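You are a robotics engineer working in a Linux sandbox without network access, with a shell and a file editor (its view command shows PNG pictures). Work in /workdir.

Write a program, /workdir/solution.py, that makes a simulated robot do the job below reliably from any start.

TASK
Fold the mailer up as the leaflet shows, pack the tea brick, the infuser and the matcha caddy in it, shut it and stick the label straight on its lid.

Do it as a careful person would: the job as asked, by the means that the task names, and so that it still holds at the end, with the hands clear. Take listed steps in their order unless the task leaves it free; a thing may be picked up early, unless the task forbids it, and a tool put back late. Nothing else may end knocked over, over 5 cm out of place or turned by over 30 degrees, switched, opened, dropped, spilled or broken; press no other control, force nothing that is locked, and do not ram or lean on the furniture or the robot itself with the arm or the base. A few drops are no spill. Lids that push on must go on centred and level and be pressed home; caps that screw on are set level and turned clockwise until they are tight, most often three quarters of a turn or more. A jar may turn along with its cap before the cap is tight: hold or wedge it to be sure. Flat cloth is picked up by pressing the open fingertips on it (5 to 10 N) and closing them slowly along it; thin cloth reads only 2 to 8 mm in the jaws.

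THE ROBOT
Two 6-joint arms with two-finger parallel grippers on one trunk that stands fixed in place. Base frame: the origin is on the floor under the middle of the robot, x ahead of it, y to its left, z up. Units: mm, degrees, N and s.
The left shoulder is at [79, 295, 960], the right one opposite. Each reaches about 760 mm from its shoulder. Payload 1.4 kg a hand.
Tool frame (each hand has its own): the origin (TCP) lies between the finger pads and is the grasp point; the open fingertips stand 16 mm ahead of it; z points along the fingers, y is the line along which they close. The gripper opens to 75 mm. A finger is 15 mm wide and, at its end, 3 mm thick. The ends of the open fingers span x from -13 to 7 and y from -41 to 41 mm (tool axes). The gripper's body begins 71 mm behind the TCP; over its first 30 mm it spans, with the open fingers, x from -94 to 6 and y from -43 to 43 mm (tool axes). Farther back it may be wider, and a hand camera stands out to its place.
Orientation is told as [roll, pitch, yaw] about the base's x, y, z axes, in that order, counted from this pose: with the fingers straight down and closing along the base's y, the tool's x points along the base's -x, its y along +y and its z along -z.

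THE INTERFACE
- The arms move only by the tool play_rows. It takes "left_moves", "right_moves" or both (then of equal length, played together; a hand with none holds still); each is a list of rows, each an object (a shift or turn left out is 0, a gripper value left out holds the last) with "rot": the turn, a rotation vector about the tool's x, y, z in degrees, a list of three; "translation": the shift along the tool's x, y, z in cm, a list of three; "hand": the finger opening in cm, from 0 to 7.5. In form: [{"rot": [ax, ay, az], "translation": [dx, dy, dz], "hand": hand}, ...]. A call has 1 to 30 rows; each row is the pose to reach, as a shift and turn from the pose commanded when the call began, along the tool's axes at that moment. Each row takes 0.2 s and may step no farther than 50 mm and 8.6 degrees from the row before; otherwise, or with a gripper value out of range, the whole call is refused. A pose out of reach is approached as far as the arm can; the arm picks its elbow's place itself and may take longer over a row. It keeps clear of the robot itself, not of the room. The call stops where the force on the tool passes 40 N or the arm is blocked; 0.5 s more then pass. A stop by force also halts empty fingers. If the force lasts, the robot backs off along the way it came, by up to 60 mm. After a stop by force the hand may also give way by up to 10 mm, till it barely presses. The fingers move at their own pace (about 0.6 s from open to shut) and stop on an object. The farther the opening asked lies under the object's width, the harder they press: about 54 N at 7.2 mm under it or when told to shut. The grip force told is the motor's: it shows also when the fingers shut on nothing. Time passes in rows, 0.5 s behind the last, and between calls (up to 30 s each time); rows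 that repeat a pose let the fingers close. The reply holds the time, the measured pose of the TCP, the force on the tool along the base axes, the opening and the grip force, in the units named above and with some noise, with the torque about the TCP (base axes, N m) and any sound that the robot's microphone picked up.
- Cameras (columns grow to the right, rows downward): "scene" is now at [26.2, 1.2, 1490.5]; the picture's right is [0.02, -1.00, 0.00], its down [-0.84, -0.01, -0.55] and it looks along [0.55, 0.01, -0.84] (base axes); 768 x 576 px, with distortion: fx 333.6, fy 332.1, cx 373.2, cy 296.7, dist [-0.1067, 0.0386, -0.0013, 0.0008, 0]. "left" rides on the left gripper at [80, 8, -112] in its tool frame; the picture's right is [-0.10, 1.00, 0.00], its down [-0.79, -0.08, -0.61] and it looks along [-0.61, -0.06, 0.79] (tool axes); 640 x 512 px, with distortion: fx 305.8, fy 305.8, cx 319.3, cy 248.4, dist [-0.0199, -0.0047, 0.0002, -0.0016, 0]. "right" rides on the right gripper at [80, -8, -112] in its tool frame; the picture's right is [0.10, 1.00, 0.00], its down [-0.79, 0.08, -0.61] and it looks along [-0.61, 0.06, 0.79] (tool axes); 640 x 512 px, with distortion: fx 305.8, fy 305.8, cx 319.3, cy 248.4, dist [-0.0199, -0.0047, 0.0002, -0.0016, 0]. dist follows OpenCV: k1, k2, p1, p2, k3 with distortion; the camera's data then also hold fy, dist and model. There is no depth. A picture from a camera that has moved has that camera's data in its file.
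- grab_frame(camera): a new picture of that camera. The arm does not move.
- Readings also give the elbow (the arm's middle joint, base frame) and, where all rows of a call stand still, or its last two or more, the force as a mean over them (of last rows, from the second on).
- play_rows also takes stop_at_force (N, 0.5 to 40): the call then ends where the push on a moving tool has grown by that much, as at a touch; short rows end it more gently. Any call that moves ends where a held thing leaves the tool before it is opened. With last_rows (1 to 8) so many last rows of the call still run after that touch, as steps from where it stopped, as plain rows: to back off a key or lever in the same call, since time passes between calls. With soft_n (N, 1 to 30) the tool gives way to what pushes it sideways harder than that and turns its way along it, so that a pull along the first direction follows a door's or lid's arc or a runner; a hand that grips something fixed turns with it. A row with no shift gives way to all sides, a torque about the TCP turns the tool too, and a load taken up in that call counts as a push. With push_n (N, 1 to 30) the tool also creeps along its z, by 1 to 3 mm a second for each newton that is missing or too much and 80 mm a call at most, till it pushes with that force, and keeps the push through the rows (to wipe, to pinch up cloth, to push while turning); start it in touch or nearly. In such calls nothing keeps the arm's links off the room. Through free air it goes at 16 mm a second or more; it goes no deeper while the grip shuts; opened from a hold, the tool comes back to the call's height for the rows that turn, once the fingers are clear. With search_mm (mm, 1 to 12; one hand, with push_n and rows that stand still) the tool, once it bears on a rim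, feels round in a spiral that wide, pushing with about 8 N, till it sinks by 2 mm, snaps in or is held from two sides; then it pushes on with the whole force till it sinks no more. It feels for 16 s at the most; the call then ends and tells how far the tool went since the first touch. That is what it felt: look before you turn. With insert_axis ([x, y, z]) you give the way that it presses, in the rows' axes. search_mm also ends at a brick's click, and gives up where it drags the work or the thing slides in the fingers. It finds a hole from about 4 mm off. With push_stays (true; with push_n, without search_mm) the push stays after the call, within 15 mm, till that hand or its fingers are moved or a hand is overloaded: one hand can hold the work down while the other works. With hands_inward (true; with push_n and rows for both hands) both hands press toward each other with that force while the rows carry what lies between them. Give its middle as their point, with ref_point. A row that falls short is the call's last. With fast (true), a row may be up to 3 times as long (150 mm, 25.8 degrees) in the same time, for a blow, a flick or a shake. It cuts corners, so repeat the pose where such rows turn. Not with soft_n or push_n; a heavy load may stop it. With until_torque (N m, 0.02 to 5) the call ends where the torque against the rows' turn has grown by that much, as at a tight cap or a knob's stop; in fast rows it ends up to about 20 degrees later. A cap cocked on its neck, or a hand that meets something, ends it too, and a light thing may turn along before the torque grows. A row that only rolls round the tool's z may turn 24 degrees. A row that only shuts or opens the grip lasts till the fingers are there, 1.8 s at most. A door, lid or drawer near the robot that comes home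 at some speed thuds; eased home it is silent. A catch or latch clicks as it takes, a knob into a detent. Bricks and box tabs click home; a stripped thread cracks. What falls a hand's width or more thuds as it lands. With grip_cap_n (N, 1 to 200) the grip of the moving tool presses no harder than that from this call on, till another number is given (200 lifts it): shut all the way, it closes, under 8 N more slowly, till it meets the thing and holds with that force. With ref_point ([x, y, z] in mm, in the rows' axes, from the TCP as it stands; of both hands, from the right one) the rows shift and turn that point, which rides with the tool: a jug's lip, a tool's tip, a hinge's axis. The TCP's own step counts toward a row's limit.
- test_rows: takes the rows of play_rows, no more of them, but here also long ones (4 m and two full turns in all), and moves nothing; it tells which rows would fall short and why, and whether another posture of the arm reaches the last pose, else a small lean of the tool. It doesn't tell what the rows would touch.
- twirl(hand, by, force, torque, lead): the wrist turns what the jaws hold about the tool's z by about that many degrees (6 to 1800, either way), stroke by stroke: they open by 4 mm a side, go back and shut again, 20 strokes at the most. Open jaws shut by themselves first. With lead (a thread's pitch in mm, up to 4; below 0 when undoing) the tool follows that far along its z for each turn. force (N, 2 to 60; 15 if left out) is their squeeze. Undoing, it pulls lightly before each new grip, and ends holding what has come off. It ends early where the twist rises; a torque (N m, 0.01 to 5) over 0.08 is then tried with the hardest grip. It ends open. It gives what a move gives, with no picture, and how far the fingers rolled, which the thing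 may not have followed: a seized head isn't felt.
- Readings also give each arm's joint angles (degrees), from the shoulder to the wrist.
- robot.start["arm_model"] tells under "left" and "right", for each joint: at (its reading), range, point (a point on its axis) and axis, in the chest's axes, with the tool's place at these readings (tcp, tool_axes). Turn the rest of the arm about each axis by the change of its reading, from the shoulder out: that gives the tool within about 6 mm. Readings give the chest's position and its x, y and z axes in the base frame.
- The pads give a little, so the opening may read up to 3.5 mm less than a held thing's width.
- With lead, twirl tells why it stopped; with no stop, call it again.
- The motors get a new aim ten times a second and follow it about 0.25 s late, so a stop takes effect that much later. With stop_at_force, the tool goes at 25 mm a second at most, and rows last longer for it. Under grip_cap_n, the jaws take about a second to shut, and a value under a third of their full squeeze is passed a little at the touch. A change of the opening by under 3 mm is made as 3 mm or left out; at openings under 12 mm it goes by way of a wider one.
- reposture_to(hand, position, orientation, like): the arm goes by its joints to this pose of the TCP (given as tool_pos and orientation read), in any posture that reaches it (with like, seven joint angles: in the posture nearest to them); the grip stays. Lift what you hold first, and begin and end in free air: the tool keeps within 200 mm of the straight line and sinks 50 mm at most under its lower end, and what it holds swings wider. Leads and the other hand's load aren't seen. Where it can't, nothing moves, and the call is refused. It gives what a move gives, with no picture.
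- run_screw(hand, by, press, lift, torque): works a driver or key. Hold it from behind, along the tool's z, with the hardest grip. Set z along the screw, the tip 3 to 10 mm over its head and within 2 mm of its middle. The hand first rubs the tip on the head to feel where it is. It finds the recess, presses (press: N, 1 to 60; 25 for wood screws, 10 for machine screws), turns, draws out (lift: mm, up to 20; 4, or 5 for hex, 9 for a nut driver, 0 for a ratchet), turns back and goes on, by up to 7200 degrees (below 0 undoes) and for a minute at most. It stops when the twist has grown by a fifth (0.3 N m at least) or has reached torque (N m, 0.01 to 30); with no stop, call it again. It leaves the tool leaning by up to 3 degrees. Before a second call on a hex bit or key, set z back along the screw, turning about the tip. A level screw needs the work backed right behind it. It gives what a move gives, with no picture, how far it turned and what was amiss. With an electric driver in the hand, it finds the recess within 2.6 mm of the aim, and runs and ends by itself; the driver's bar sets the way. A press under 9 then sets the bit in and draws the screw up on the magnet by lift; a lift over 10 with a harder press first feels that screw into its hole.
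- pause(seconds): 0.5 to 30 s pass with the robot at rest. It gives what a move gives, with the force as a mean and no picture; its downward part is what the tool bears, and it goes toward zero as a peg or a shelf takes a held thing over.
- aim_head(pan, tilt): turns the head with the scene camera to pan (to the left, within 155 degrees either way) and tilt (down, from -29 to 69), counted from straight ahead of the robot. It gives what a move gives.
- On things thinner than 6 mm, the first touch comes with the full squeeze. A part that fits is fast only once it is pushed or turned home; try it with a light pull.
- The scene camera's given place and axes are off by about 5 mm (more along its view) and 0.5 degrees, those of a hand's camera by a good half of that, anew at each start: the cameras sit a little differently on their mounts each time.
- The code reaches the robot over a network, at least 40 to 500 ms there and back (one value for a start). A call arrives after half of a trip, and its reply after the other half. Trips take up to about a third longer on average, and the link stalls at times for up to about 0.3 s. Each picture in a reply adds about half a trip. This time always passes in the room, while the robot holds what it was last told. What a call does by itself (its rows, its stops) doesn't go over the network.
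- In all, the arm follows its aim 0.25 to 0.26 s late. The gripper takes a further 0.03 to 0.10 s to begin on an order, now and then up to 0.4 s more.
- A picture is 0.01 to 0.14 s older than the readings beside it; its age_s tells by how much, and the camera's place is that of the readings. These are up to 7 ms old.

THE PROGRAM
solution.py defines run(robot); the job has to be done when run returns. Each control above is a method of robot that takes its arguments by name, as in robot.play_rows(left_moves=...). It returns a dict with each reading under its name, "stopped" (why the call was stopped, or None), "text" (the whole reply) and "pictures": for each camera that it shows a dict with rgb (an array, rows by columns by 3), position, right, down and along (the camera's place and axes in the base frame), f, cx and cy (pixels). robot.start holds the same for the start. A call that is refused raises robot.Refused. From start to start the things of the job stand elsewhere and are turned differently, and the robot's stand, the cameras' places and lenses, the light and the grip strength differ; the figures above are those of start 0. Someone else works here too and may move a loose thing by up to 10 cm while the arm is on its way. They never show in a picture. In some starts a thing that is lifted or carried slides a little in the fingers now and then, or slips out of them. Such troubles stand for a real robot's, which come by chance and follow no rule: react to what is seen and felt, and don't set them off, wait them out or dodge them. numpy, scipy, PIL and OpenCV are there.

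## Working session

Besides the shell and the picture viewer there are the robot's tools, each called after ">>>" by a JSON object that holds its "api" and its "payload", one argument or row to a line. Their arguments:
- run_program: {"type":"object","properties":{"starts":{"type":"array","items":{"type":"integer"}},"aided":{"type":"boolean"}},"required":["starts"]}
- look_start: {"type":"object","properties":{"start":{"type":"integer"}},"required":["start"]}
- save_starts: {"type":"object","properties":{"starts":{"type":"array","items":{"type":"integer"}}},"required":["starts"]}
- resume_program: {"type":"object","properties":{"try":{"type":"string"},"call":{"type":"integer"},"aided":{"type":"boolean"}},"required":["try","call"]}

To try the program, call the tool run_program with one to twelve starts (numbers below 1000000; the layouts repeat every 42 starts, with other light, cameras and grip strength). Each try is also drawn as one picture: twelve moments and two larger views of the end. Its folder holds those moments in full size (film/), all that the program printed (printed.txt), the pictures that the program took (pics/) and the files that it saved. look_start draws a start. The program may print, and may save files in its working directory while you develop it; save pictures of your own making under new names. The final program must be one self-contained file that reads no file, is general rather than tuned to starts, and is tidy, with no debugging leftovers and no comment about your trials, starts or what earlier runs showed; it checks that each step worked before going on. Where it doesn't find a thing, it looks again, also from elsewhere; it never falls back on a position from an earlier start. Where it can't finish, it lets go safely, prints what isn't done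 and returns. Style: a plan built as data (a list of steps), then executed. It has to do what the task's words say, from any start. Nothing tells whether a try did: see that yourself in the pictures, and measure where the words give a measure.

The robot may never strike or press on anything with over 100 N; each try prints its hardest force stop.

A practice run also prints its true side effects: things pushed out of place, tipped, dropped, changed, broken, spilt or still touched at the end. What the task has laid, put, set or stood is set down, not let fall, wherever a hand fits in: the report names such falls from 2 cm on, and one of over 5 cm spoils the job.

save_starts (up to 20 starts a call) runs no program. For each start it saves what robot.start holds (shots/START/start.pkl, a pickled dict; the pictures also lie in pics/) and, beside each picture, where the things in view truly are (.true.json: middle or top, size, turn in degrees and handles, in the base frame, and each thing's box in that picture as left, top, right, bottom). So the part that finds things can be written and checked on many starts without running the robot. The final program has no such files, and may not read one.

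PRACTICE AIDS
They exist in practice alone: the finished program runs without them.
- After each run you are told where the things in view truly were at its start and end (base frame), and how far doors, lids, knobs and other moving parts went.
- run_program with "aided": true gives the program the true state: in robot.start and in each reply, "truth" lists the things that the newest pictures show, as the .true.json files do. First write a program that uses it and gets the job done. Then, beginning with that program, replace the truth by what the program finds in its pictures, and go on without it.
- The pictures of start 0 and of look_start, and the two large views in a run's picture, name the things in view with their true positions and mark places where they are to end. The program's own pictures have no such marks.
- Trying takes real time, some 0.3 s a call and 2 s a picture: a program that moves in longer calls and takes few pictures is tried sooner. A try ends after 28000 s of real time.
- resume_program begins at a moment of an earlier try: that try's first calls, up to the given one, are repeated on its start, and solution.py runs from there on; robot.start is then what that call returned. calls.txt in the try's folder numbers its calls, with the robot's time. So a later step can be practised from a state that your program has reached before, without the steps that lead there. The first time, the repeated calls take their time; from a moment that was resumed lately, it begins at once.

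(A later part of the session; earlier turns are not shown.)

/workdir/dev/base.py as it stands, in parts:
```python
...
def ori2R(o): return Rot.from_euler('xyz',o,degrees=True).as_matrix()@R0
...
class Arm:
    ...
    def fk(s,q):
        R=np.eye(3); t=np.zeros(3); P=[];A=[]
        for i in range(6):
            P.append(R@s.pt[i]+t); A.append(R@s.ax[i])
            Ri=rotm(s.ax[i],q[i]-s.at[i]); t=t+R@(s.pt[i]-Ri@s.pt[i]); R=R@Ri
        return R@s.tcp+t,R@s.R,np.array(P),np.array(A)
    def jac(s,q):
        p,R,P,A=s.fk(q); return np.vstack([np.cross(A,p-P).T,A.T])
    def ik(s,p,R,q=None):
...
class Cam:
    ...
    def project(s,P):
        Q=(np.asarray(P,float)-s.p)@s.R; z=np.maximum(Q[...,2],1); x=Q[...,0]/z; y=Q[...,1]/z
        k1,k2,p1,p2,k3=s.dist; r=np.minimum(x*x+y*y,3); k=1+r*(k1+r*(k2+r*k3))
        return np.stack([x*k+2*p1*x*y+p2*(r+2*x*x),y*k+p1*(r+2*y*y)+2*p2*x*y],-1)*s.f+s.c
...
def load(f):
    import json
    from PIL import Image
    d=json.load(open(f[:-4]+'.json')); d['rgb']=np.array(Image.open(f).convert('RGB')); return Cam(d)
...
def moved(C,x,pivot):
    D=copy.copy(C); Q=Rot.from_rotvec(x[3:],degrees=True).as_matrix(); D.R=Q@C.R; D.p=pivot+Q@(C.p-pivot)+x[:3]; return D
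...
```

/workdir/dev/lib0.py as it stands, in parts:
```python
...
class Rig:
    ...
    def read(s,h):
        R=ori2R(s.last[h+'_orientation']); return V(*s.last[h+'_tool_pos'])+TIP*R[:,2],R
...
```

View /tmp/a.png

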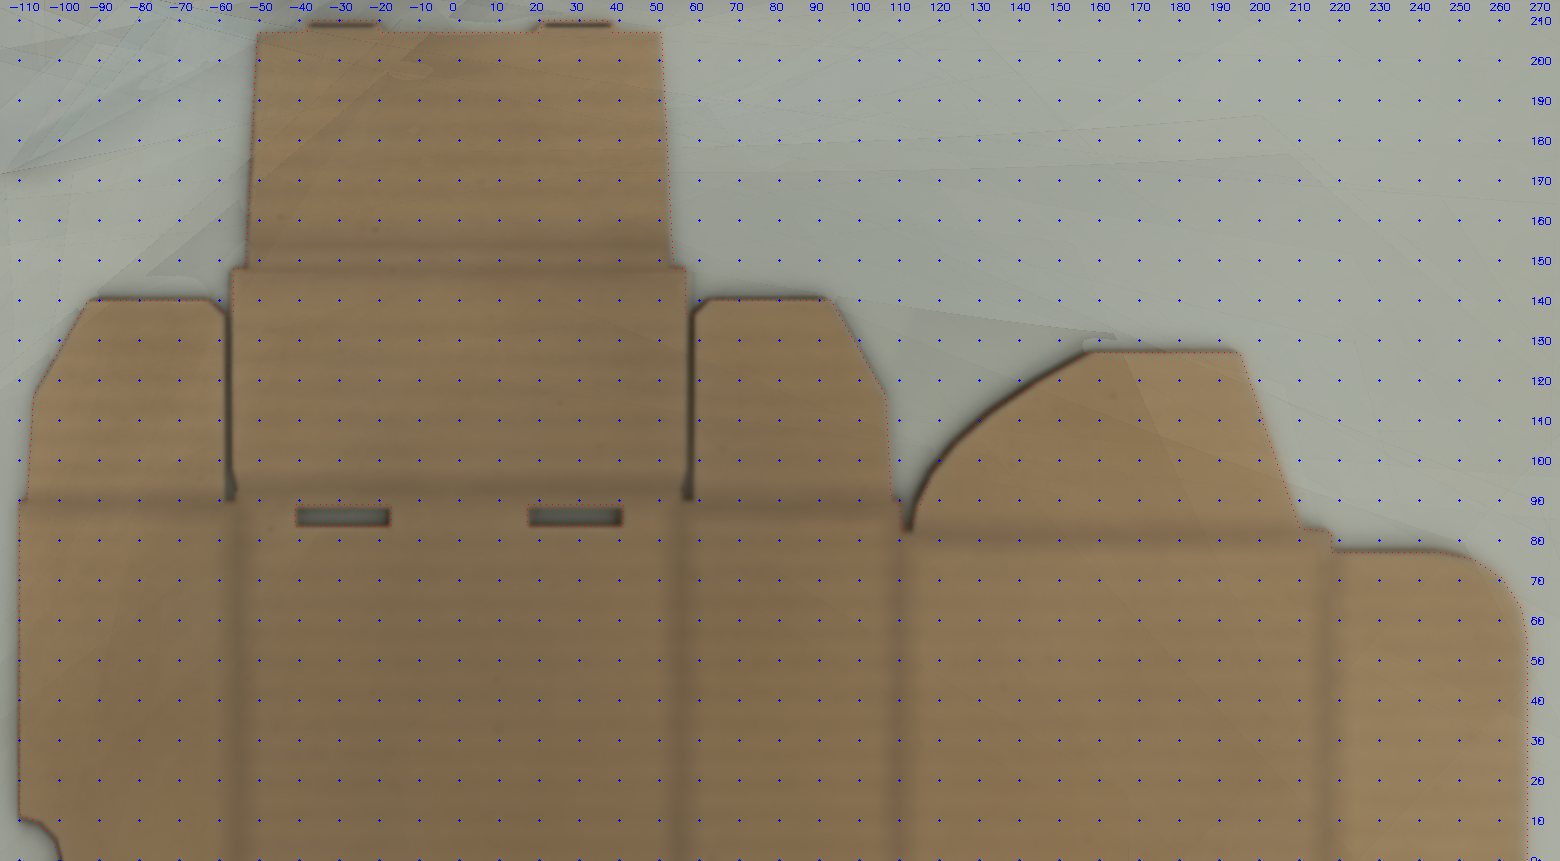

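```bash
cd /workdir/dev; cat > t5.py <<'EOF'
from base import *
np.set_printoptions(precision=2,suppress=True,linewidth=170)
D=pickle.load(open('calfit.pkl','rb'))
def grav(a,q):
    p,R,P,A=a.fk(q)
    masses=[(1,1.3,(P[1]+P[2])/2),(2,.9,(P[2]+P[3])/2),(3,.45,P[4]),(4,.35,P[5]),(5,.7,P[5]+45*R[:,2]+5*R[:,0])]
    t=np.zeros(6)
    for k,m,c in masses: t[:k+1]+=(A[:k+1]*np.cross((c-P[:k+1])/1000,[0,0,-9.81*m])).sum(1)
    return t
for s in (1,9,16):
  for h in ('left','right'):
    L=[d for d in D if d['s']==s and d['h']==h and d['fr']>.6]; a=Arm(L[0]['model'])
    for d in L:
        r=d['read']; d['R']=ori2R(r[h+'_orientation']); d['p']=np.array(r[h+'_tool_pos']); d['q']=np.array(r[h+'_joint angles'])[J]; d['g']=grav(a,d['q']); d['J']=a.jac(d['q']); d['C']=Cam(d['pic'])
        d['qc']=a.ik(d['cmd'][0]-16*d['cmd'][1][:,2],d['cmd'][1],d['q'])[0]; d['qr']=a.ik(d['p'],d['R'],d['q'])[0]
    def pred(d,x,mode):
        dq=x[:6].copy()
        if mode>0: dq+=x[12:18]*d['g']
        if mode>1: dq+=x[18:24]*np.tanh(d['g']/.05)
        if mode>2: dq+=x[24:30]*np.sign(d['qc']-d['qr'])
        p0,R0_=a.fk(d['q'])[:2]; p1,R1=a.fk(d['q']+dq)[:2]; Q=R1@R0_.T
        C=copy.copy(d['C']); C.p=p1+Q@(C.p-p0)+R1@x[6:9]; C.R=Rot.from_rotvec(R1@x[9:12],degrees=True).as_matrix()@Q@C.R
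        return C
    for mode in range(4):
        def res(x):
            o=[]
            for d in L:
                P,px,e=d['m']; o.append(((pred(d,x,mode).project(P[::10])-px[::10])*e[::10]).sum(1))
            return np.r_[np.concatenate(o),x*np.r_[[.5]*6,[1]*3,[8]*3,[2]*18]]
        x=least_squares(res,np.zeros(30),loss='soft_l1',f_scale=2,max_nfev=12).x
        E=[]
        for d in L:
            C=pred(d,x,mode); tip=d['p']+16*d['R'][:,2]
            E.append(np.r_[d['dt']-(C.p+C.R@d['C'].R.T@(tip-d['C'].p)-tip), d['x'][3:]-Rot.from_matrix(C.R@d['C'].R.T).as_rotvec(degrees=True)])
        print(s,h,len(L),mode,'rms',np.sqrt(np.mean(np.square(E),0)),x[:12] if mode==0 else x[12:12+6*mode])
        if mode==0 and s==1 and h=='left':
            for d,e in zip(L,E): print('    ',np.degrees(np.linalg.solve(d['J'],np.r_[e[:3],np.radians(e[3:])])),d['g'][1:],d['qc']-d['qr'])
EOF
time python3 t5.py
```

```text
1 left 20 0 rms [1.5  2.92 2.31 0.6  0.42 0.21] [-1.16  2.38 -2.65  4.27  0.96 -2.6  -0.75  4.19 -4.34 -0.2   0.33 -0.05]
     [ 0.28  0.78 -0.97  0.06  0.85  0.17] [ 9.91  5.06  0.52 -0.21  0.  ] [-0.22  1.33 -0.18 -0.12  0.42 -0.1 ]
     [ 0.42  0.35  0.36 -0.76  0.29 -0.03] [ 9.15  5.42  0.93 -0.11 -0.  ] [-0.33 -0.92  0.61 -0.64 -0.53 -0.33]
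     [ 1.13  0.73 -2.26  1.75  1.17  1.06] [10.17  4.9   0.38  0.23 -0.01] [-0.06  0.89 -0.86  0.38 -0.47 -0.13]
     [ 0.63  0.42 -0.64  0.44  1.24  0.75] [ 9.49  5.12  0.48  0.11 -0.01] [ 0.37 -1.06  1.07  0.02  0.56  0.9 ]
     [ 0.95  0.34 -1.48  1.48  0.93  0.9 ] [ 9.48  4.83  0.56  0.26 -0.01] [ 0.16  0.81  0.18  0.02 -0.44  0.05]
     [-0.13  0.02  0.71 -1.24  0.41 -0.49] [ 9.59  5.07  0.7  -0.24  0.01] [ 0.14  1.24 -0.74  0.45  0.36  0.33]
     [ 0.25  0.27  0.02 -0.27  0.02  0.06] [ 8.9   4.84  0.94 -0.11  0.01] [-0.31 -0.47  0.39 -0.7  -0.42 -0.45]
     [-0.01  0.36  0.39 -0.98 -0.22 -0.06] [ 9.04  5.    1.1  -0.17  0.01] [ 0.17 -0.75  0.16 -0.67  0.59  0.07]
     [ 0.76  0.96 -2.52  1.69  0.72  0.79] [10.71  5.03  0.25  0.24 -0.01] [-0.2   1.04 -0.69  0.48 -0.47 -0.36]
     [-0.14  0.04 -0.03 -0.11  0.24 -0.14] [ 9.71  4.83  0.46 -0.17  0.01] [-0.05 -0.91  0.48 -0.41  0.61  0.13]
     [ 0.56  1.3  -3.38  1.95  0.84  0.73] [11.11  4.86  0.06  0.12 -0.01] [-0.4   0.8  -0.32  0.27 -0.42 -0.48]
     [ 0.26  0.42 -0.55  0.91 -0.13  0.31] [ 8.98  4.77  0.94  0.22 -0.  ] [-0.23 -0.64  0.13 -0.28 -0.41 -0.29]
     [-0.02  0.52 -1.25  1.47  0.51  0.29] [ 9.54  4.8   0.36  0.27 -0.01] [-0.03  0.88 -0.8   0.37 -0.35 -0.32]
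     [ 0.49  0.82 -2.18  1.62  0.52  0.8 ] [10.05  4.75  0.19  0.3  -0.01] [-0.27  1.61 -1.94  1.28 -0.57 -0.54]
     [-0.44  0.15 -0.26  0.41 -0.32 -0.13] [ 8.36  4.66  0.76 -0.06  0.01] [ 0.19 -0.87  0.42 -0.44  0.31 -0.43]
     [ 0.22  0.58 -1.41  1.34  0.43  0.34] [ 9.11  4.79  0.29  0.15 -0.  ] [-0.25  0.68 -0.51  0.26 -0.31 -0.42]
     [-0.24  0.35 -1.25  1.2   0.06  0.07] [10.06  4.83  0.38 -0.03  0.  ] [-0.02  0.81 -0.44 -0.53  0.32  0.15]
     [ 0.17  0.98 -1.83  1.36  0.47  0.26] [ 9.52  4.86  0.19  0.13 -0.  ] [-0.49 -0.29 -1.25  0.63 -0.5  -0.47]
     [-0.2   0.45 -0.52  0.6  -0.06  0.3 ] [9.91 5.29 0.62 0.09 0.01] [ 0.25 -0.73  0.55 -0.79  0.18 -0.13]
     [ 0.23  0.89 -1.95  1.48 -0.12  0.28] [10.25  5.32  0.61 -0.02  0.01] [-0.22  0.95 -0.4  -0.12  0.41 -0.42]
1 left 20 1 rms [1.04 2.01 1.54 0.61 0.28 0.25] [ 0.   -0.26  0.23  0.99 -1.01  0.38]
1 left 20 2 rms [0.96 1.99 1.56 0.62 0.26 0.24] [ 0.   -0.21  0.13  1.01 -3.04  0.03 -0.   -0.07 -0.01  1.8   0.44  0.66]
1 left 20 3 rms [0.98 1.86 1.54 0.61 0.25 0.25] [ 0.   -0.19  0.12  0.78 -1.63  0.03  0.   -0.7   0.9   2.35  0.25  0.57 -0.05 -0.03  0.01 -0.02  0.15 -0.04]
1 right 20 0 rms [1.15 1.49 1.08 0.21 0.31 0.24] [-0.25  0.51 -0.01  0.31  0.35 -1.77 -3.58  0.29  0.65  0.41 -0.09 -0.  ]
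1 right 20 1 rms [0.89 1.27 0.9  0.23 0.33 0.23] [-0.   -0.01  0.15  0.51 -0.23  0.33]
1 right 20 2 rms [0.87 1.18 0.91 0.22 0.34 0.23] [-0.   -0.02  0.12  0.32 -0.42  0.02  0.    0.04 -0.06  0.27  0.03  0.41]
1 right 20 3 rms [0.76 0.97 0.92 0.24 0.32 0.19] [ 0.   -0.01  0.1   0.32  0.19  0.01  0.    0.04 -0.05  0.26 -0.03  0.24 -0.13 -0.02 -0.   -0.02  0.05 -0.05]
9 left 20 0 rms [1.74 3.46 2.93 0.79 0.69 0.27] [-1.5   1.24 -1.47  3.75 -0.05 -3.48 -6.96  2.7   1.15  0.64  1.   -0.14]
9 left 20 1 rms [1.11 2.14 1.47 0.7  0.41 0.28] [ 0.   -0.25  0.11  0.79 -1.76  0.5 ]
9 left 20 2 rms [1.13 2.14 1.48 0.69 0.4  0.31] [ 0.   -0.25  0.11  0.69 -2.58  0.02  0.   -2.2  -0.18  0.22  0.16  0.53]
9 left 20 3 rms [1.17 1.93 1.38 0.65 0.38 0.28] [-0.   -0.21  0.19  0.41 -3.19  0.02 -0.    1.15 -0.19  0.15  0.38  0.41 -0.15 -0.08 -0.04 -0.15  0.06  0.04]
9 right 20 0 rms [1.58 1.48 1.09 0.27 0.37 0.22] [ 0.4   0.13  0.57 -0.23  1.81 -1.5  -4.78  1.31 -0.52  0.5   0.33 -0.01]
9 right 20 1 rms [1.44 1.3  0.8  0.26 0.36 0.22] [ 0.   -0.01  0.08  0.47 -0.03  0.65]
9 right 20 2 rms [1.32 1.28 0.81 0.26 0.34 0.22] [ 0.   -0.02  0.05  0.34  0.22  0.02 -0.    0.03 -0.02  1.36 -0.09  0.6 ]
9 right 20 3 rms [0.61 0.66 0.9  0.25 0.27 0.17] [ 0.   -0.01  0.05  0.41 -0.07  0.02 -0.    0.05 -0.04  0.8   0.13  0.44 -0.23 -0.05 -0.03  0.   -0.02 -0.1 ]
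16 left 20 0 rms [1.32 1.63 1.29 0.33 0.25 0.16] [-0.84  0.76 -0.52  1.32  0.33  0.86 -3.74 -2.07  3.88  0.18  0.26  0.05]
16 left 20 1 rms [1.09 1.34 1.03 0.32 0.15 0.16] [ 0.    0.02 -0.04  0.98 -0.01  1.15]
16 left 20 2 rms [1.06 1.36 1.05 0.33 0.13 0.17] [ 0.    0.02 -0.05  0.94 -0.6   0.02 -0.   -0.22  0.3   0.    0.07  0.66]
16 left 20 3 rms [1.09 1.31 1.05 0.33 0.13 0.17] [ 0.    0.02 -0.05  0.92 -0.56  0.02  0.   -0.15  0.03  0.01  0.1   0.53 -0.02  0.01 -0.03 -0.03  0.06 -0.35]
16 right 18 0 rms [2.93 3.32 2.26 0.79 1.93 0.44] [ 0.6  -0.37  1.39 -3.06 -0.62 -1.85 -7.2   3.91  4.04  0.51  0.12 -0.43]
16 right 18 1 rms [2.38 3.57 2.66 0.73 1.86 0.54] [ 0.    0.16  0.16  0.   -0.94  0.17]
16 right 18 2 rms [2.44 3.32 1.94 0.68 1.8  0.52] [-0.    0.16  0.09 -0.25 -1.    0.07 -0.   -0.67  0.49  0.17 -0.06  1.64]
16 right 18 3 rms [2.85 3.51 2.05 0.63 1.76 0.45] [ 0.    0.15  0.01  0.04 -0.2   0.03 -0.   -0.47  0.49  0.07  0.01  0.76 -0.19 -0.05 -0.04  0.05  0.05  0.07]
real	0m58.794s
user	1m19.084s
sys	0m0.211s
```

```bash
cd /workdir/dev; cat > t6.py <<'EOF'
exec(open('t5.py').read().split('for s in (1,9,16)')[0])
sets=[]
for s in (1,9,16):
  for h in ('left','right'):
    L=[d for d in D if d['s']==s and d['h']==h and d['fr']>.6]; a=Arm(L[0]['model'])
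    med=np.median([d['x'] for d in L],0); L=[d for d in L if np.abs(d['x']-med)[3:].max()<3]
    for d in L:
        r=d['read']; d['R']=ori2R(r[h+'_orientation']); d['p']=np.array(r[h+'_tool_pos']); d['q']=np.array(r[h+'_joint angles'])[J]; d['g']=grav(a,d['q']); C=Cam(d['pic'])
        d['qc']=a.ik(d['cmd'][0]-16*d['cmd'][1][:,2],d['cmd'][1],d['q'])[0]; d['qr']=a.ik(d['p'],d['R'],d['q'])[0]
        F=moved(C,d['x'],C.p); pt=F.p+F.R@C.R.T@(d['p']-C.p); Rt=F.R@C.R.T@d['R']
        d['qt']=a.ik(pt,Rt,d['q'])[0]; qm=(d['qt']+d['qr'])/2
        d['J']=a.jac(qm)*np.r_[[np.pi/180]*3,1,1,1][:,None]; d['y']=np.r_[pt-d['p'],d['x'][3:]]; d['P'],d['A']=a.fk(qm)[2:]
    sets.append((s,h,L))
def tw(d,P,A): return np.array([np.r_[np.cross(x,d['p']-P)*np.pi/180,x] for x in A]).T
def tr(A): return np.array([np.r_[x,0,0,0] for x in A]).T
def un(v): return v/np.linalg.norm(v)
F=dict(off=(lambda d:d['J'],3),camt=(lambda d:tr(d['R'].T),2.5),camr=(lambda d:tw(d,d['p']+d['R']@[80,0,-112],d['R'].T),.3),
 blank=(lambda d:np.c_[tr(np.eye(3)),.4*tw(d,np.array([400,0,740]),np.eye(3)[2:])],.4),
 gain=(lambda d:d['J']*d['dq']/50,1),quad=(lambda d:d['J']*(d['dq']/50)**2,1),cub=(lambda d:d['J']*(d['dq']/50)**3,.3),
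 sin1=(lambda d:np.c_[d['J']*np.sin(np.radians(d['q'])),d['J']*np.cos(np.radians(d['q']))],1),
 sin2=(lambda d:np.c_[d['J']*np.sin(2*np.radians(d['q'])),d['J']*np.cos(2*np.radians(d['q']))],.5),
 sag=(lambda d:d['J']*d['g']*[1,.2,.2,1,1,1],.7),play=(lambda d:d['J']*np.tanh(d['g']/.05),.2),fric=(lambda d:d['J']*np.sign(d['qc']-d['qr']),.15),
 base=(lambda d:np.c_[3*tr(np.eye(3)),tw(d,d['P'][0],np.eye(3))],.7),
 link=(lambda d:tr([un(d['P'][i+1]-d['P'][i]) for i in (1,2,3,4)]),2),
 tilt=(lambda d:np.hstack([tw(d,d['P'][i],[un(d['P'][i]-d['P'][i-1]),np.cross(d['A'][i],un(d['P'][i]-d['P'][i-1]))]) for i in (1,2,3,4,5)]),.3))
sig=np.r_[.6,.6,.6,.15,.15,.15]
def test(names,show=False):
    o=[]
    for s,h,L in sets:
        qm=np.mean([d['q'] for d in L],0)
        for d in L: d['dq']=d['q']-qm
        X=np.array([np.hstack([F[n][0](d)*F[n][1] for n in names]) for d in L])/sig[:,None]; Y=np.array([d['y'] for d in L])/sig; E=[]
        H=np.einsum('nij,nik->njk',X,X); b=np.einsum('nij,ni->nj',X,Y)
        for i in range(len(L)):
            w=np.linalg.solve(H.sum(0)-H[i]+np.eye(X.shape[2]),b.sum(0)-b[i]); E.append((Y[i]-X[i]@w)*sig)
        E=np.array(E); o+=[np.sqrt((E[:,:3]**2).mean()),np.sqrt((E[:,3:]**2).mean())]
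        if show:
            k=0; print(s,h,end=' ')
            for n in names:
                m=F[n][0](L[0]).shape[1]
                if n in show: print(n,w[k:k+m]*F[n][1],end=' ')
                k+=m
            print()
    return np.array(o)
cur=['off','camt','camr','blank']; print(test(cur))
for it in range(5):
    R={n:test(cur+[n]) for n in F if n not in cur}; sc={n:round(float(r[::2].mean()+4*r[1::2].mean()),2) for n,r in R.items()}; n=min(sc,key=sc.get); cur.append(n); print(sc); print(n,R[n])
test(cur[:7],['off','camt']+cur[4:7])
EOF
time python3 t6.py
```

```text
[1.97 0.2  1.18 0.22 1.99 0.2  1.19 0.2  1.35 0.17 2.64 0.39]
{'gain': 2.29, 'quad': 2.79, 'cub': 2.5, 'sin1': 2.3, 'sin2': 2.31, 'sag': 2.46, 'play': 2.6, 'fric': 2.5, 'base': 1.97, 'link': 2.38, 'tilt': 2.53}
base [0.84 0.17 0.8  0.15 0.97 0.19 0.91 0.15 0.97 0.17 2.52 0.38]
{'gain': 1.77, 'quad': 2.05, 'cub': 1.96, 'sin1': 1.77, 'sin2': 1.78, 'sag': 1.85, 'play': 1.88, 'fric': 1.84, 'link': 1.95, 'tilt': 1.99}
gain [0.69 0.14 0.73 0.12 0.83 0.17 0.82 0.12 0.78 0.14 2.49 0.39]
{'quad': 1.83, 'cub': 1.77, 'sin1': 1.78, 'sin2': 1.82, 'sag': 1.77, 'play': 1.77, 'fric': 1.71, 'link': 1.77, 'tilt': 1.79}
fric [0.64 0.14 0.61 0.12 0.73 0.17 0.52 0.11 0.78 0.14 2.64 0.41]
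{'quad': 1.8, 'cub': 1.72, 'sin1': 1.74, 'sin2': 1.78, 'sag': 1.7, 'play': 1.69, 'link': 1.71, 'tilt': 1.73}
play [0.65 0.14 0.57 0.11 0.73 0.17 0.5  0.11 0.76 0.14 2.72 0.39]
{'quad': 1.81, 'cub': 1.71, 'sin1': 1.75, 'sin2': 1.79, 'sag': 1.69, 'link': 1.69, 'tilt': 1.71}
sag [0.64 0.14 0.55 0.11 0.69 0.16 0.51 0.11 0.76 0.14 2.72 0.4 ]
1 left off [ 0.04  1.54 -1.04  4.2   0.91 -0.91] camt [ 2.64  2.54 -4.18] base [ 4.33 -0.44  0.22  0.63 -0.64  0.08] gain [-1.19 -0.52 -0.23 -0.35 -0.62 -0.2 ] fric [-0.04 -0.03  0.05 -0.    0.08 -0.  ] 
1 right off [-0.21  1.2  -0.26  0.74 -0.07 -1.55] camt [-0.83  0.15 -0.54] base [ 0.74  0.79 -0.79 -0.22 -1.16 -0.08] gain [-0.7  -0.24 -0.2  -0.34 -0.26 -0.19] fric [-0.09 -0.    0.   -0.02  0.05  0.01] 
9 left off [-0.25  0.61 -1.01  4.91  0.08 -1.49] camt [-1.12 -1.07  1.15] base [ 4.68  0.21 -0.42  0.43  0.02 -0.04] gain [-1.14 -0.35 -0.05 -0.26 -0.36 -0.19] fric [-0.07 -0.06  0.01 -0.07  0.05 -0.07] 
9 right off [ 0.23  0.97  0.05  0.33  1.52 -1.48] camt [-1.78  0.55 -1.93] base [ 0.45  1.14 -0.09 -0.27 -0.78  0.03] gain [-0.34 -0.27 -0.19 -0.29 -0.41 -0.03] fric [-0.15 -0.03 -0.03 -0.02  0.01 -0.02] 
16 left off [-0.23  0.83 -0.33  1.96  0.05  1.79] camt [-2.14 -2.02  2.99] base [ 1.78 -0.19 -1.03  0.18 -0.92 -0.01] gain [-1.37 -0.29 -0.22 -0.41 -0.62 -0.06] fric [-0.   -0.01  0.   -0.02  0.02  0.  ] 
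16 right off [ 0.8   0.62  0.29 -2.25  0.02 -2.01] camt [-5.92  0.76  4.34] base [-1.8   0.11 -2.18  0.4  -1.47 -0.11] gain [-1.03  0.47 -0.6  -0.81 -0.58 -0.07] fric [ 0.03 -0.03 -0.01 -0.1  -0.03 -0.06] 
real	0m2.608s
user	0m2.734s
sys	0m0.068s
```

```bash
cd /workdir; mkdir -p src; cat > src/a_geom.py <<'EOF'
import copy

import cv2
import numpy as np
from scipy import ndimage
from scipy.optimize import least_squares
from scipy.spatial import cKDTree
from scipy.spatial.transform import Rotation

# ---------------------------------------------------------------- geometry

HANDS = ("left", "right")
SIDE = {"left": 1, "right": -1}
OTHER = {"left": "right", "right": "left"}
X, Y, Z = np.eye(3)
FINGERS_DOWN = np.diag([-1.0, 1.0, -1.0])
TIP = 16.0
TABLE = 740.0
CARD = 2.8


def vec(*values):
    return np.array(values, float)


def unit(v):
    v = np.asarray(v, float)
    return v / np.linalg.norm(v, axis=-1, keepdims=True)


def sin(degrees):
    return np.sin(np.radians(degrees))


def cos(degrees):
    return np.cos(np.radians(degrees))


def atan(y, x):
    return np.degrees(np.arctan2(y, x))


def turn(rotvec):
    """The matrix of a rotation vector given in degrees."""
    return cv2.Rodrigues(np.radians(np.asarray(rotvec, float)))[0]


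def rotvec(matrix):
    return Rotation.from_matrix(matrix).as_rotvec(degrees=True)


def frame(position=(0, 0, 0), axes=None):
    pose = np.eye(4)
    pose[:3, 3] = position
    if axes is not None:
        pose[:3, :3] = axes
    return pose


def nudge(six):
    """The pose of a shift (mm) and a rotation vector (degrees)."""
    return frame(six[:3], turn(six[3:6]))


def inverse(pose):
    return frame(-pose[:3, :3].T @ pose[:3, 3], pose[:3, :3].T)


def carry(pose, points):
    return np.asarray(points, float) @ pose[:3, :3].T + pose[:3, 3]


def gap(pose, other):
    """Shift and turn that lead from the other pose to this one."""
    return np.r_[pose[:3, 3] - other[:3, 3], rotvec(pose[:3, :3] @ other[:3, :3].T)]


# ---------------------------------------------------------------- the arms

UPPER_ARM, FOREARM, ELBOW_CRANK, WRIST_LINK = 264.0, 252.24, 13.76, 74.0
WRIST_TO_TIP = vec(44.0, 0.0, 166.3 + TIP)
JOINT_LOW = vec(-140, -88, 22, -88, -88, -118)
JOINT_HIGH = vec(140, 118, 175, 88, 88, 118)


def arm_chain(hand, q):
    """Fingertip pose and the places of shoulder, elbow and wrist joints at the angles q."""
    swing = turn(Z * q[0])
    pitch = q[1] + q[2] - 90 + q[3]
    shoulder = vec(60, 300 * SIDE[hand], 960) + 20 * swing[:, 0]
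    elbow = shoulder + UPPER_ARM * swing @ vec(sin(q[1]), 0, cos(q[1]))
    lean = q[1] + q[2] - ELBOW_CRANK
    cuff = elbow + FOREARM * swing @ vec(sin(lean), 0, cos(lean))
    link = swing @ turn(Y * pitch)
    wrist = cuff + WRIST_LINK * link[:, 0]
    axes = link @ turn(Z * q[4]) @ turn(Y * 90) @ turn(Z * q[5])
    return frame(wrist + axes @ WRIST_TO_TIP, axes), [shoulder, elbow, cuff, wrist, wrist + 60 * link[:, 2]]


def arm_angles(hand, pose):
    """The joint angles that put the fingertips at the pose."""
    axes = pose[:3, :3]
    wrist = pose[:3, 3] - axes @ WRIST_TO_TIP - vec(60, 300 * SIDE[hand], 960)
    swing = atan(wrist[1], wrist[0])
    local = turn(-Z * swing) @ axes
    pitch = atan(-local[2, 2], local[0, 2])
    splay = atan(local[1, 2], np.hypot(local[0, 2], local[2, 2]))
    rest = (turn(Y * pitch) @ turn(Z * splay) @ turn(Y * 90)).T @ local
    out = np.hypot(wrist[0], wrist[1]) - 20 - WRIST_LINK * cos(pitch)
    up = wrist[2] + WRIST_LINK * sin(pitch)
    cosine = (out**2 + up**2 - UPPER_ARM**2 - FOREARM**2) / (2 * UPPER_ARM * FOREARM)
    bend = np.degrees(np.arccos(np.clip(cosine, -1, 1))) - 200 * max(cosine - 1, 0)
    lift = 90 - atan(up, out) - atan(FOREARM * sin(bend), UPPER_ARM + FOREARM * cos(bend))
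    elbow = bend + ELBOW_CRANK
    return vec(swing, lift, elbow, pitch - lift - elbow + 90, splay, atan(rest[1, 0], rest[0, 0]))


def joint_room(hand, pose):
    q = arm_angles(hand, pose)
    return min((q - JOINT_LOW).min(), (JOINT_HIGH - q).min())
EOF
cd dev; cat > t7.py <<'EOF'
import pickle
exec(open('../src/a_geom.py').read())
np.set_printoptions(precision=2,suppress=True,linewidth=170)
D=pickle.load(open('calfit.pkl','rb'))
for d in D[::13]:
    r=d['read'];h=d['h']; R=Rotation.from_euler('xyz',r[h+'_orientation'],degrees=True).as_matrix()@FINGERS_DOWN
    P=frame(r[h+'_tool_pos']+TIP*R[:,2],R); q=arm_angles(h,P); print(h,q,r[h+'_joint angles'],abs(gap(arm_chain(h,q)[0],P)).max()<1e-6)
from PIL import Image
ims=[]
for s in (1,9,16):
  for f in ('013_left','060_right'):
    import glob
    fs=sorted(glob.glob(f'../runs/004_start{s}/pics/*_{f[4:]}.png'))[1:]
    a=np.median([np.array(Image.open(x)) for x in fs],0).astype(np.uint8)
    ims.append(cv2.resize(a[185:265,215:425],None,fx=3,fy=3,interpolation=cv2.INTER_CUBIC))
cv2.imwrite('/tmp/a.png',np.vstack([np.hstack(ims[i:i+2]) for i in (0,2,4)])[...,::-1])
EOF
python3 t7.py
```

```text
left [-49.8   37.95  85.44  44.29  20.65 -45.68] [49.8, 37.9, 0.0, 85.5, 44.3, 110.7, 45.6] True
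left [-28.48  42.08  80.6   56.15 -28.72  52.24] [28.5, 42.1, 0.0, 80.6, 56.2, 61.3, -52.3] True
right [ 41.52  21.32 125.33   4.16 -16.8   27.66] [41.5, 21.3, 0.0, 125.3, 4.1, 106.8, 27.7] True
right [ 35.46  37.33  85.89  45.08   0.03 -79.22] [35.5, 37.3, 0.0, 85.9, 45.1, 90.0, -79.2] True
left [-27.62  34.    96.17  48.73 -26.61  51.33] [27.6, 33.9, 0.0, 96.3, 48.7, 63.4, -51.3] True
right [ 48.42  31.01  91.18  35.54 -20.36  32.28] [48.4, 31.0, 0.0, 91.2, 35.6, 110.4, 32.3] True
right [ 23.82  48.37  65.58  60.14  25.71 -83.89] [23.8, 48.3, 0.0, 65.7, 60.0, 64.3, -83.8] True
left [-25.02  29.54 102.3   49.31 -29.02  56.3 ] [25.0, 29.5, 0.0, 102.4, 49.2, 61.0, -56.2] True
right [ 46.53  30.1  107.82  27.15 -12.85  28.51] [46.5, 30.1, 0.0, 107.9, 27.1, 102.8, 28.4] True
right [ 23.77  32.64  92.84  48.7   26.62 -84.01] [23.8, 32.6, 0.0, 92.8, 48.7, 63.4, -84.0] True
```

View /tmp/a.png

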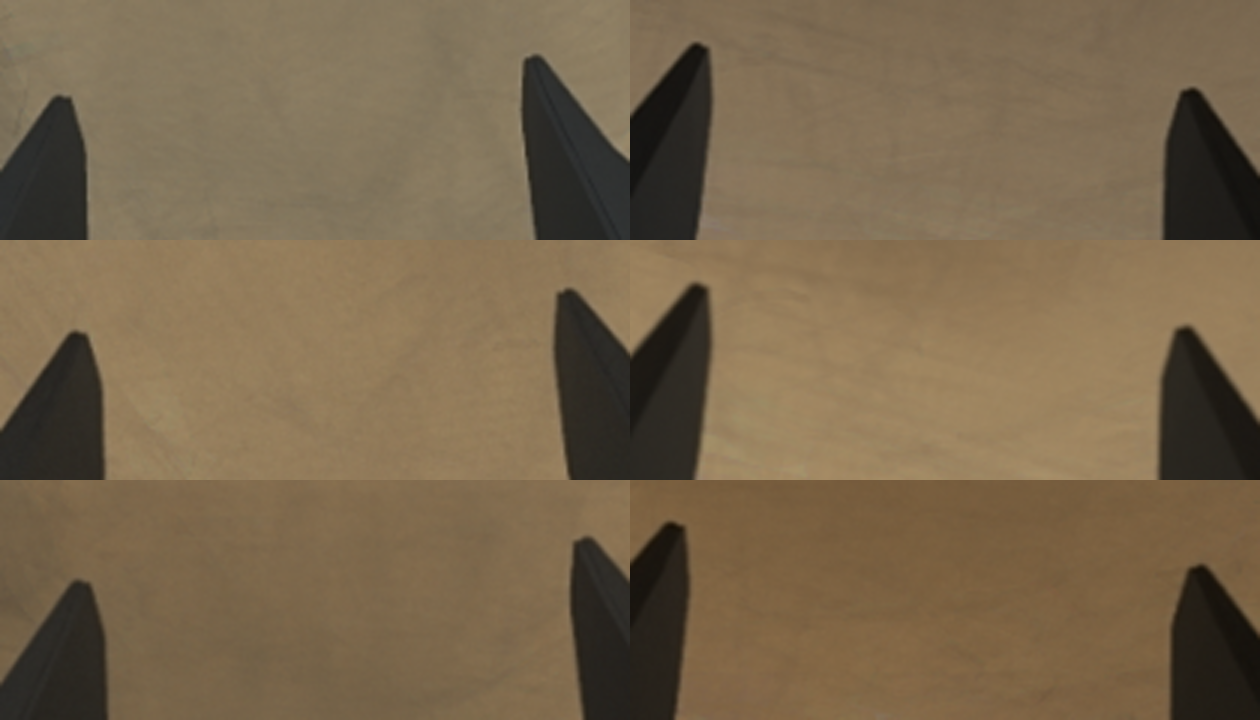

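```bash
cd /workdir; cat > src/b_camera.py <<'EOF'


# ---------------------------------------------------------------- pictures


class Picture:
    """A picture with its camera; pose holds the camera's right, down and along axes."""

    def __init__(self, data):
        axes = Rotation.from_matrix(np.column_stack([data["right"], data["down"], data["along"]])).as_matrix()
        self.pose = frame(data["position"], axes)
        self.focal = vec(data["f"], data.get("fy", data["f"]))
        self.centre = vec(data["cx"], data["cy"])
        self.dist = np.array(data.get("dist", np.zeros(5)), float)
        self.rgb = np.ascontiguousarray(data["rgb"])

    def placed(self, pose):
        other = copy.copy(self)
        other.pose = pose
        return other

    def project(self, points):
        local = (np.asarray(points, float) - self.pose[:3, 3]) @ self.pose[:3, :3]
        depth = np.maximum(local[..., 2], 1)
        x, y = local[..., 0] / depth, local[..., 1] / depth
        k1, k2, p1, p2, k3 = self.dist
        r = np.minimum(x * x + y * y, 3)
        k = 1 + r * (k1 + r * (k2 + r * k3))
        a, b = np.clip(x, -2, 2), np.clip(y, -2, 2)
        bent = [x * k + 2 * p1 * a * b + p2 * (r + 2 * a * a), y * k + p1 * (r + 2 * b * b) + 2 * p2 * a * b]
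        return np.stack(bent, -1) * self.focal + self.centre

    def rays(self, pixels):
        matrix = np.array([[self.focal[0], 0, self.centre[0]], [0, self.focal[1], self.centre[1]], [0, 0, 1]])
        pixels = np.asarray(pixels, float).reshape(-1, 1, 2)
        flat = cv2.undistortPointsIter(pixels, matrix, self.dist, None, None, (3, 30, 1e-6)).reshape(-1, 2)
        return np.c_[flat, np.ones(len(flat))] @ self.pose[:3, :3].T

    def on_level(self, pixels, height):
        rays = self.rays(pixels)
        return self.pose[:3, 3] + rays * ((height - self.pose[2, 3]) / np.minimum(rays[:, 2], -1e-3))[:, None]

    def shows(self, pixels, border=5):
        return ((pixels > border) & (pixels < vec(*self.rgb.shape[1::-1]) - 1 - border)).all(-1)


def sample(image, pixels):
    return ndimage.map_coordinates(image, [pixels[..., 1], pixels[..., 0]], order=1, mode="nearest")


def card_colours(rgb):
    """Brightness, warmth and the mask of brown card."""
    red, green, blue = cv2.split(cv2.GaussianBlur(rgb.astype(np.float32), (0, 0), 0.7))
    light = (red + green + blue) / 3
    warm = red - blue
    mask = (warm > 0.17 * (light + 25)) & (light > 22) & (green > blue + 0.3 * warm) & (green < red)
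    return light, warm, mask.astype(np.uint8)


def card_outline(picture, near):
    """Places and outward normals of the edge between the table and the card nearest to a point."""
    light, warm, mask = card_colours(picture.rgb)
    _, labels, stats, middles = cv2.connectedComponentsWithStats(cv2.morphologyEx(mask, cv2.MORPH_OPEN, np.ones((3, 3))))
    if len(stats) < 2:
        return np.zeros((0, 2)), np.zeros((0, 2))
    mask = labels == 1 + stats[1:, cv2.CC_STAT_AREA].argmax()
    contours = cv2.findContours(mask.astype(np.uint8), cv2.RETR_LIST, cv2.CHAIN_APPROX_NONE)[0]
    pixels = np.vstack([contour[:, 0] for contour in contours]).astype(float)
    pixels = pixels[picture.shows(pixels)]
    soft = cv2.GaussianBlur(warm, (0, 0), 1.2)
    normals = unit(1e-6 - np.c_[tuple(sample(cv2.Sobel(soft, cv2.CV_32F, *way), pixels) for way in ((1, 0), (0, 1)))])
    steps = np.arange(-3.5, 3.6, 0.5)
    profile = sample(warm, pixels[:, None] + steps[:, None] * normals[:, None])
    inside, outside = profile[:, :2].mean(1, keepdims=True), profile[:, -2:].mean(1, keepdims=True)
    shift = steps[0] - 0.25 + 0.5 * np.clip((profile - outside) / (inside - outside + 1e-6), 0, 1).sum(1)
    beyond = sample(light, pixels[:, None] + vec(3, 5, 8)[:, None] * normals[:, None]).max(1)
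    clean = ((inside - outside)[:, 0] > 0.6 * np.median(warm[mask])) & (beyond > 0.75 * np.median(light[mask]))
    return (pixels + shift[:, None] * normals)[clean], normals[clean]


def along_edges(polygons, step):
    """Points along closed polygons, with the directions of their edges."""
    points, ways = [], []
    for polygon in polygons:
        for a, b in zip(polygon, np.roll(polygon, -1, 0)):
            count = max(1, int(np.linalg.norm(b - a) / step))
            points.append(a + np.outer((np.arange(count) + 0.5) / count, b - a))
            ways.append(np.tile(unit(b - a), (count, 1)))
    return np.vstack(points), np.vstack(ways)


BLANK_HALF = [
    (-99.5, 0), (-101, 5.5), (-105, 9.3), (-110, 11), (-110, 90), (-108, 90), (-106.5, 116.5), (-92.7, 140),
    (-62.5, 140), (-59, 136), (-56.7, 137), (-56.7, 148), (-53.3, 148), (-50.5, 207), (50.5, 207), (53.3, 148),
    (56.7, 148), (56.7, 137), (59, 136), (62.5, 140), (92.7, 140), (106.5, 116.5), (108, 90), (110.3, 90),
    (110.5, 82), (113.3, 82), (115, 91), (120, 99.5), (126, 106.3), (133, 111.7), (145, 119.5), (158.5, 127),
    (195, 127), (210, 83), (218, 82), (218, 77), (245, 77), (253.4, 75.3), (260.6, 70.6), (265.3, 63.4),
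    (267, 55), (267, 0)]
BLANK = np.array(BLANK_HALF + [(u, -v) for u, v in BLANK_HALF[-2:0:-1]], float)
SLOTS = [(np.array([(17.2, 83.5), (41, 83.5), (41, 88.6), (17.2, 88.6)]) * (a, b))[::a * b]
         for a in (1, -1) for b in (1, -1)]
BLANK_POINTS, BLANK_WAYS = along_edges([BLANK] + SLOTS, 0.5)


def fit_blank(picture, blank, vary, spread, scales):
    """Fits the flat blank's outline. vary(x) gives the poses of camera and blank; returns x and the share that fits."""
    pixels, normals = card_outline(picture, blank[:3, 3])
    x = np.zeros(len(spread))
    if len(pixels) < 100:
        return x, 0.0
    ahead = pixels + normals[:, ::-1] * (-1, 1)
    for scale in scales:
        camera, pose = vary(x)
        view = picture.placed(inverse(pose) @ camera)
        seen = view.on_level(pixels, CARD)[:, :2]
        ways = unit(view.on_level(ahead, CARD)[:, :2] - seen)
        weight = 1.5 * min(scale, 10)
        far, index = cKDTree(np.c_[BLANK_POINTS, weight * BLANK_WAYS]).query(np.c_[seen, weight * ways])
        close = far < 3 * scale + 3
        if close.sum() < 50:
            return x, 0.0
        points = np.c_[BLANK_POINTS[index[close]], np.full(close.sum(), CARD)]
        steps = np.c_[BLANK_WAYS[index[close]], np.zeros(close.sum())]
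        across = unit(view.project(points + steps) - view.project(points))[:, ::-1] * (-1, 1)

        def misfit(trial):
            camera, pose = vary(trial)
            off = picture.placed(camera).project(carry(pose, points)) - pixels[close]
            return np.r_[(off * across).sum(1), np.tile(0.3 * scale * trial / spread, int(3 * scale))]

        result = least_squares(misfit, x, loss="cauchy", f_scale=scale, max_nfev=5)
        x = result.x
    return x, (np.abs(result.fun[:close.sum()]) < 1).sum() / len(pixels)


def camera_from_blank(picture, blank):
    """The true pose of a camera that sees the flat blank, or None."""
    x, share = fit_blank(picture, blank, lambda x: (picture.pose @ nudge(x), blank), vec(10, 10, 10, 4, 4, 4),
                         (30, 20, 12, 8, 5, 3, 2, 1, 0.7, 0.5, 0.5))
    return picture.pose @ nudge(x) if share > 0.65 else None


def fingertip_pixels(pictures):
    """Where the ends of the two open fingers show in a hand camera's pictures."""
    red = np.median([picture.rgb[175:270, :, 0] for picture in pictures], 0).astype(np.float32)
    tips = []
    for left in (205, 360):
        patch = cv2.resize(red[:, left:left + 75], None, fx=4, fy=4, interpolation=cv2.INTER_CUBIC)
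        dark = patch < (np.percentile(patch, 5) + np.percentile(patch, 70)) / 2
        _, labels, stats, _ = cv2.connectedComponentsWithStats(dark.astype(np.uint8))
        rows, columns = np.nonzero(labels == 1 + stats[1:, cv2.CC_STAT_AREA].argmax())
        tips.append((left + (columns[:300].mean() - 1.5) / 4, 175 + (rows[:300].mean() - 1.5) / 4))
    return np.array(tips)
EOF
cd dev; cat > t7.py <<'EOF'
import pickle,glob
exec(open('../src/a_geom.py').read()+open('../src/b_camera.py').read())
np.set_printoptions(precision=2,suppress=True,linewidth=170)
def rp(r,h):
    R=Rotation.from_euler('xyz',r[h+'_orientation'],degrees=True).as_matrix()@FINGERS_DOWN
    return frame(r[h+'_tool_pos']+TIP*R[:,2],R)
A=[]
for s in range(20):
    d=pickle.load(open(f'../shots/{s}/start.pkl','rb'))
    for h in HANDS:
        p=Picture(d['pictures'][h]); m=inverse(rp(d,h))@p.pose; t=fingertip_pixels([p]); v=p.placed(m); r=v.rays(t)
        P=m[:3,3]+r*(-m[2,3]/r[:,2])[:,None]
        if s<3: print(s,h,m[:3,3],rotvec(m[:3,:3]),t.ravel(),P[:,:2].ravel())
        if abs(P[0,0]-P[1,0])<2.5 and abs(P[1,1]-P[0,1]-79)<5 and abs(P[0,0])<15: A.append(P[:,:2].ravel())
print(len(A),np.mean(A,0),np.std(A,0),np.std(np.diff(np.array(A)[:,1::2])))
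EOF
python3 t7.py
```

```text
0 left [  79.66    8.61 -126.97] [-28.4  -31.4   91.73] [234.33 212.58 416.75 174.8 ] [  7.53 -39.7   18.82  46.06]
0 right [  79.77   -7.68 -127.8 ] [-30.55 -27.72  81.13] [236.72 203.47 398.07 217.38] [  4.41 -39.71   4.28  38.57]
1 left [  80.67    8.32 -126.54] [-28.51 -31.39  91.76] [234.72 218.17 393.05 204.72] [  5.57 -40.31   5.6   36.06]
1 right [  80.28   -7.55 -128.03] [-30.63 -27.65  81.12] [236.72 200.89 401.57 215.79] [  6.19 -39.31   5.7   40.52]
2 left [  80.77    7.94 -126.98] [-28.43 -31.31  91.78] [232.4  211.43 398.79 197.41] [  9.52 -40.9    9.37  38.25]
2 right [  80.17   -7.85 -128.11] [-30.53 -27.69  81.12] [235.83 202.91 403.58 217.37] [  4.97 -40.35   4.88  41.2 ]
29 [  4.95 -39.74   4.92  39.59] [1.96 2.11 2.05 2.06] 1.7711499934945367
```

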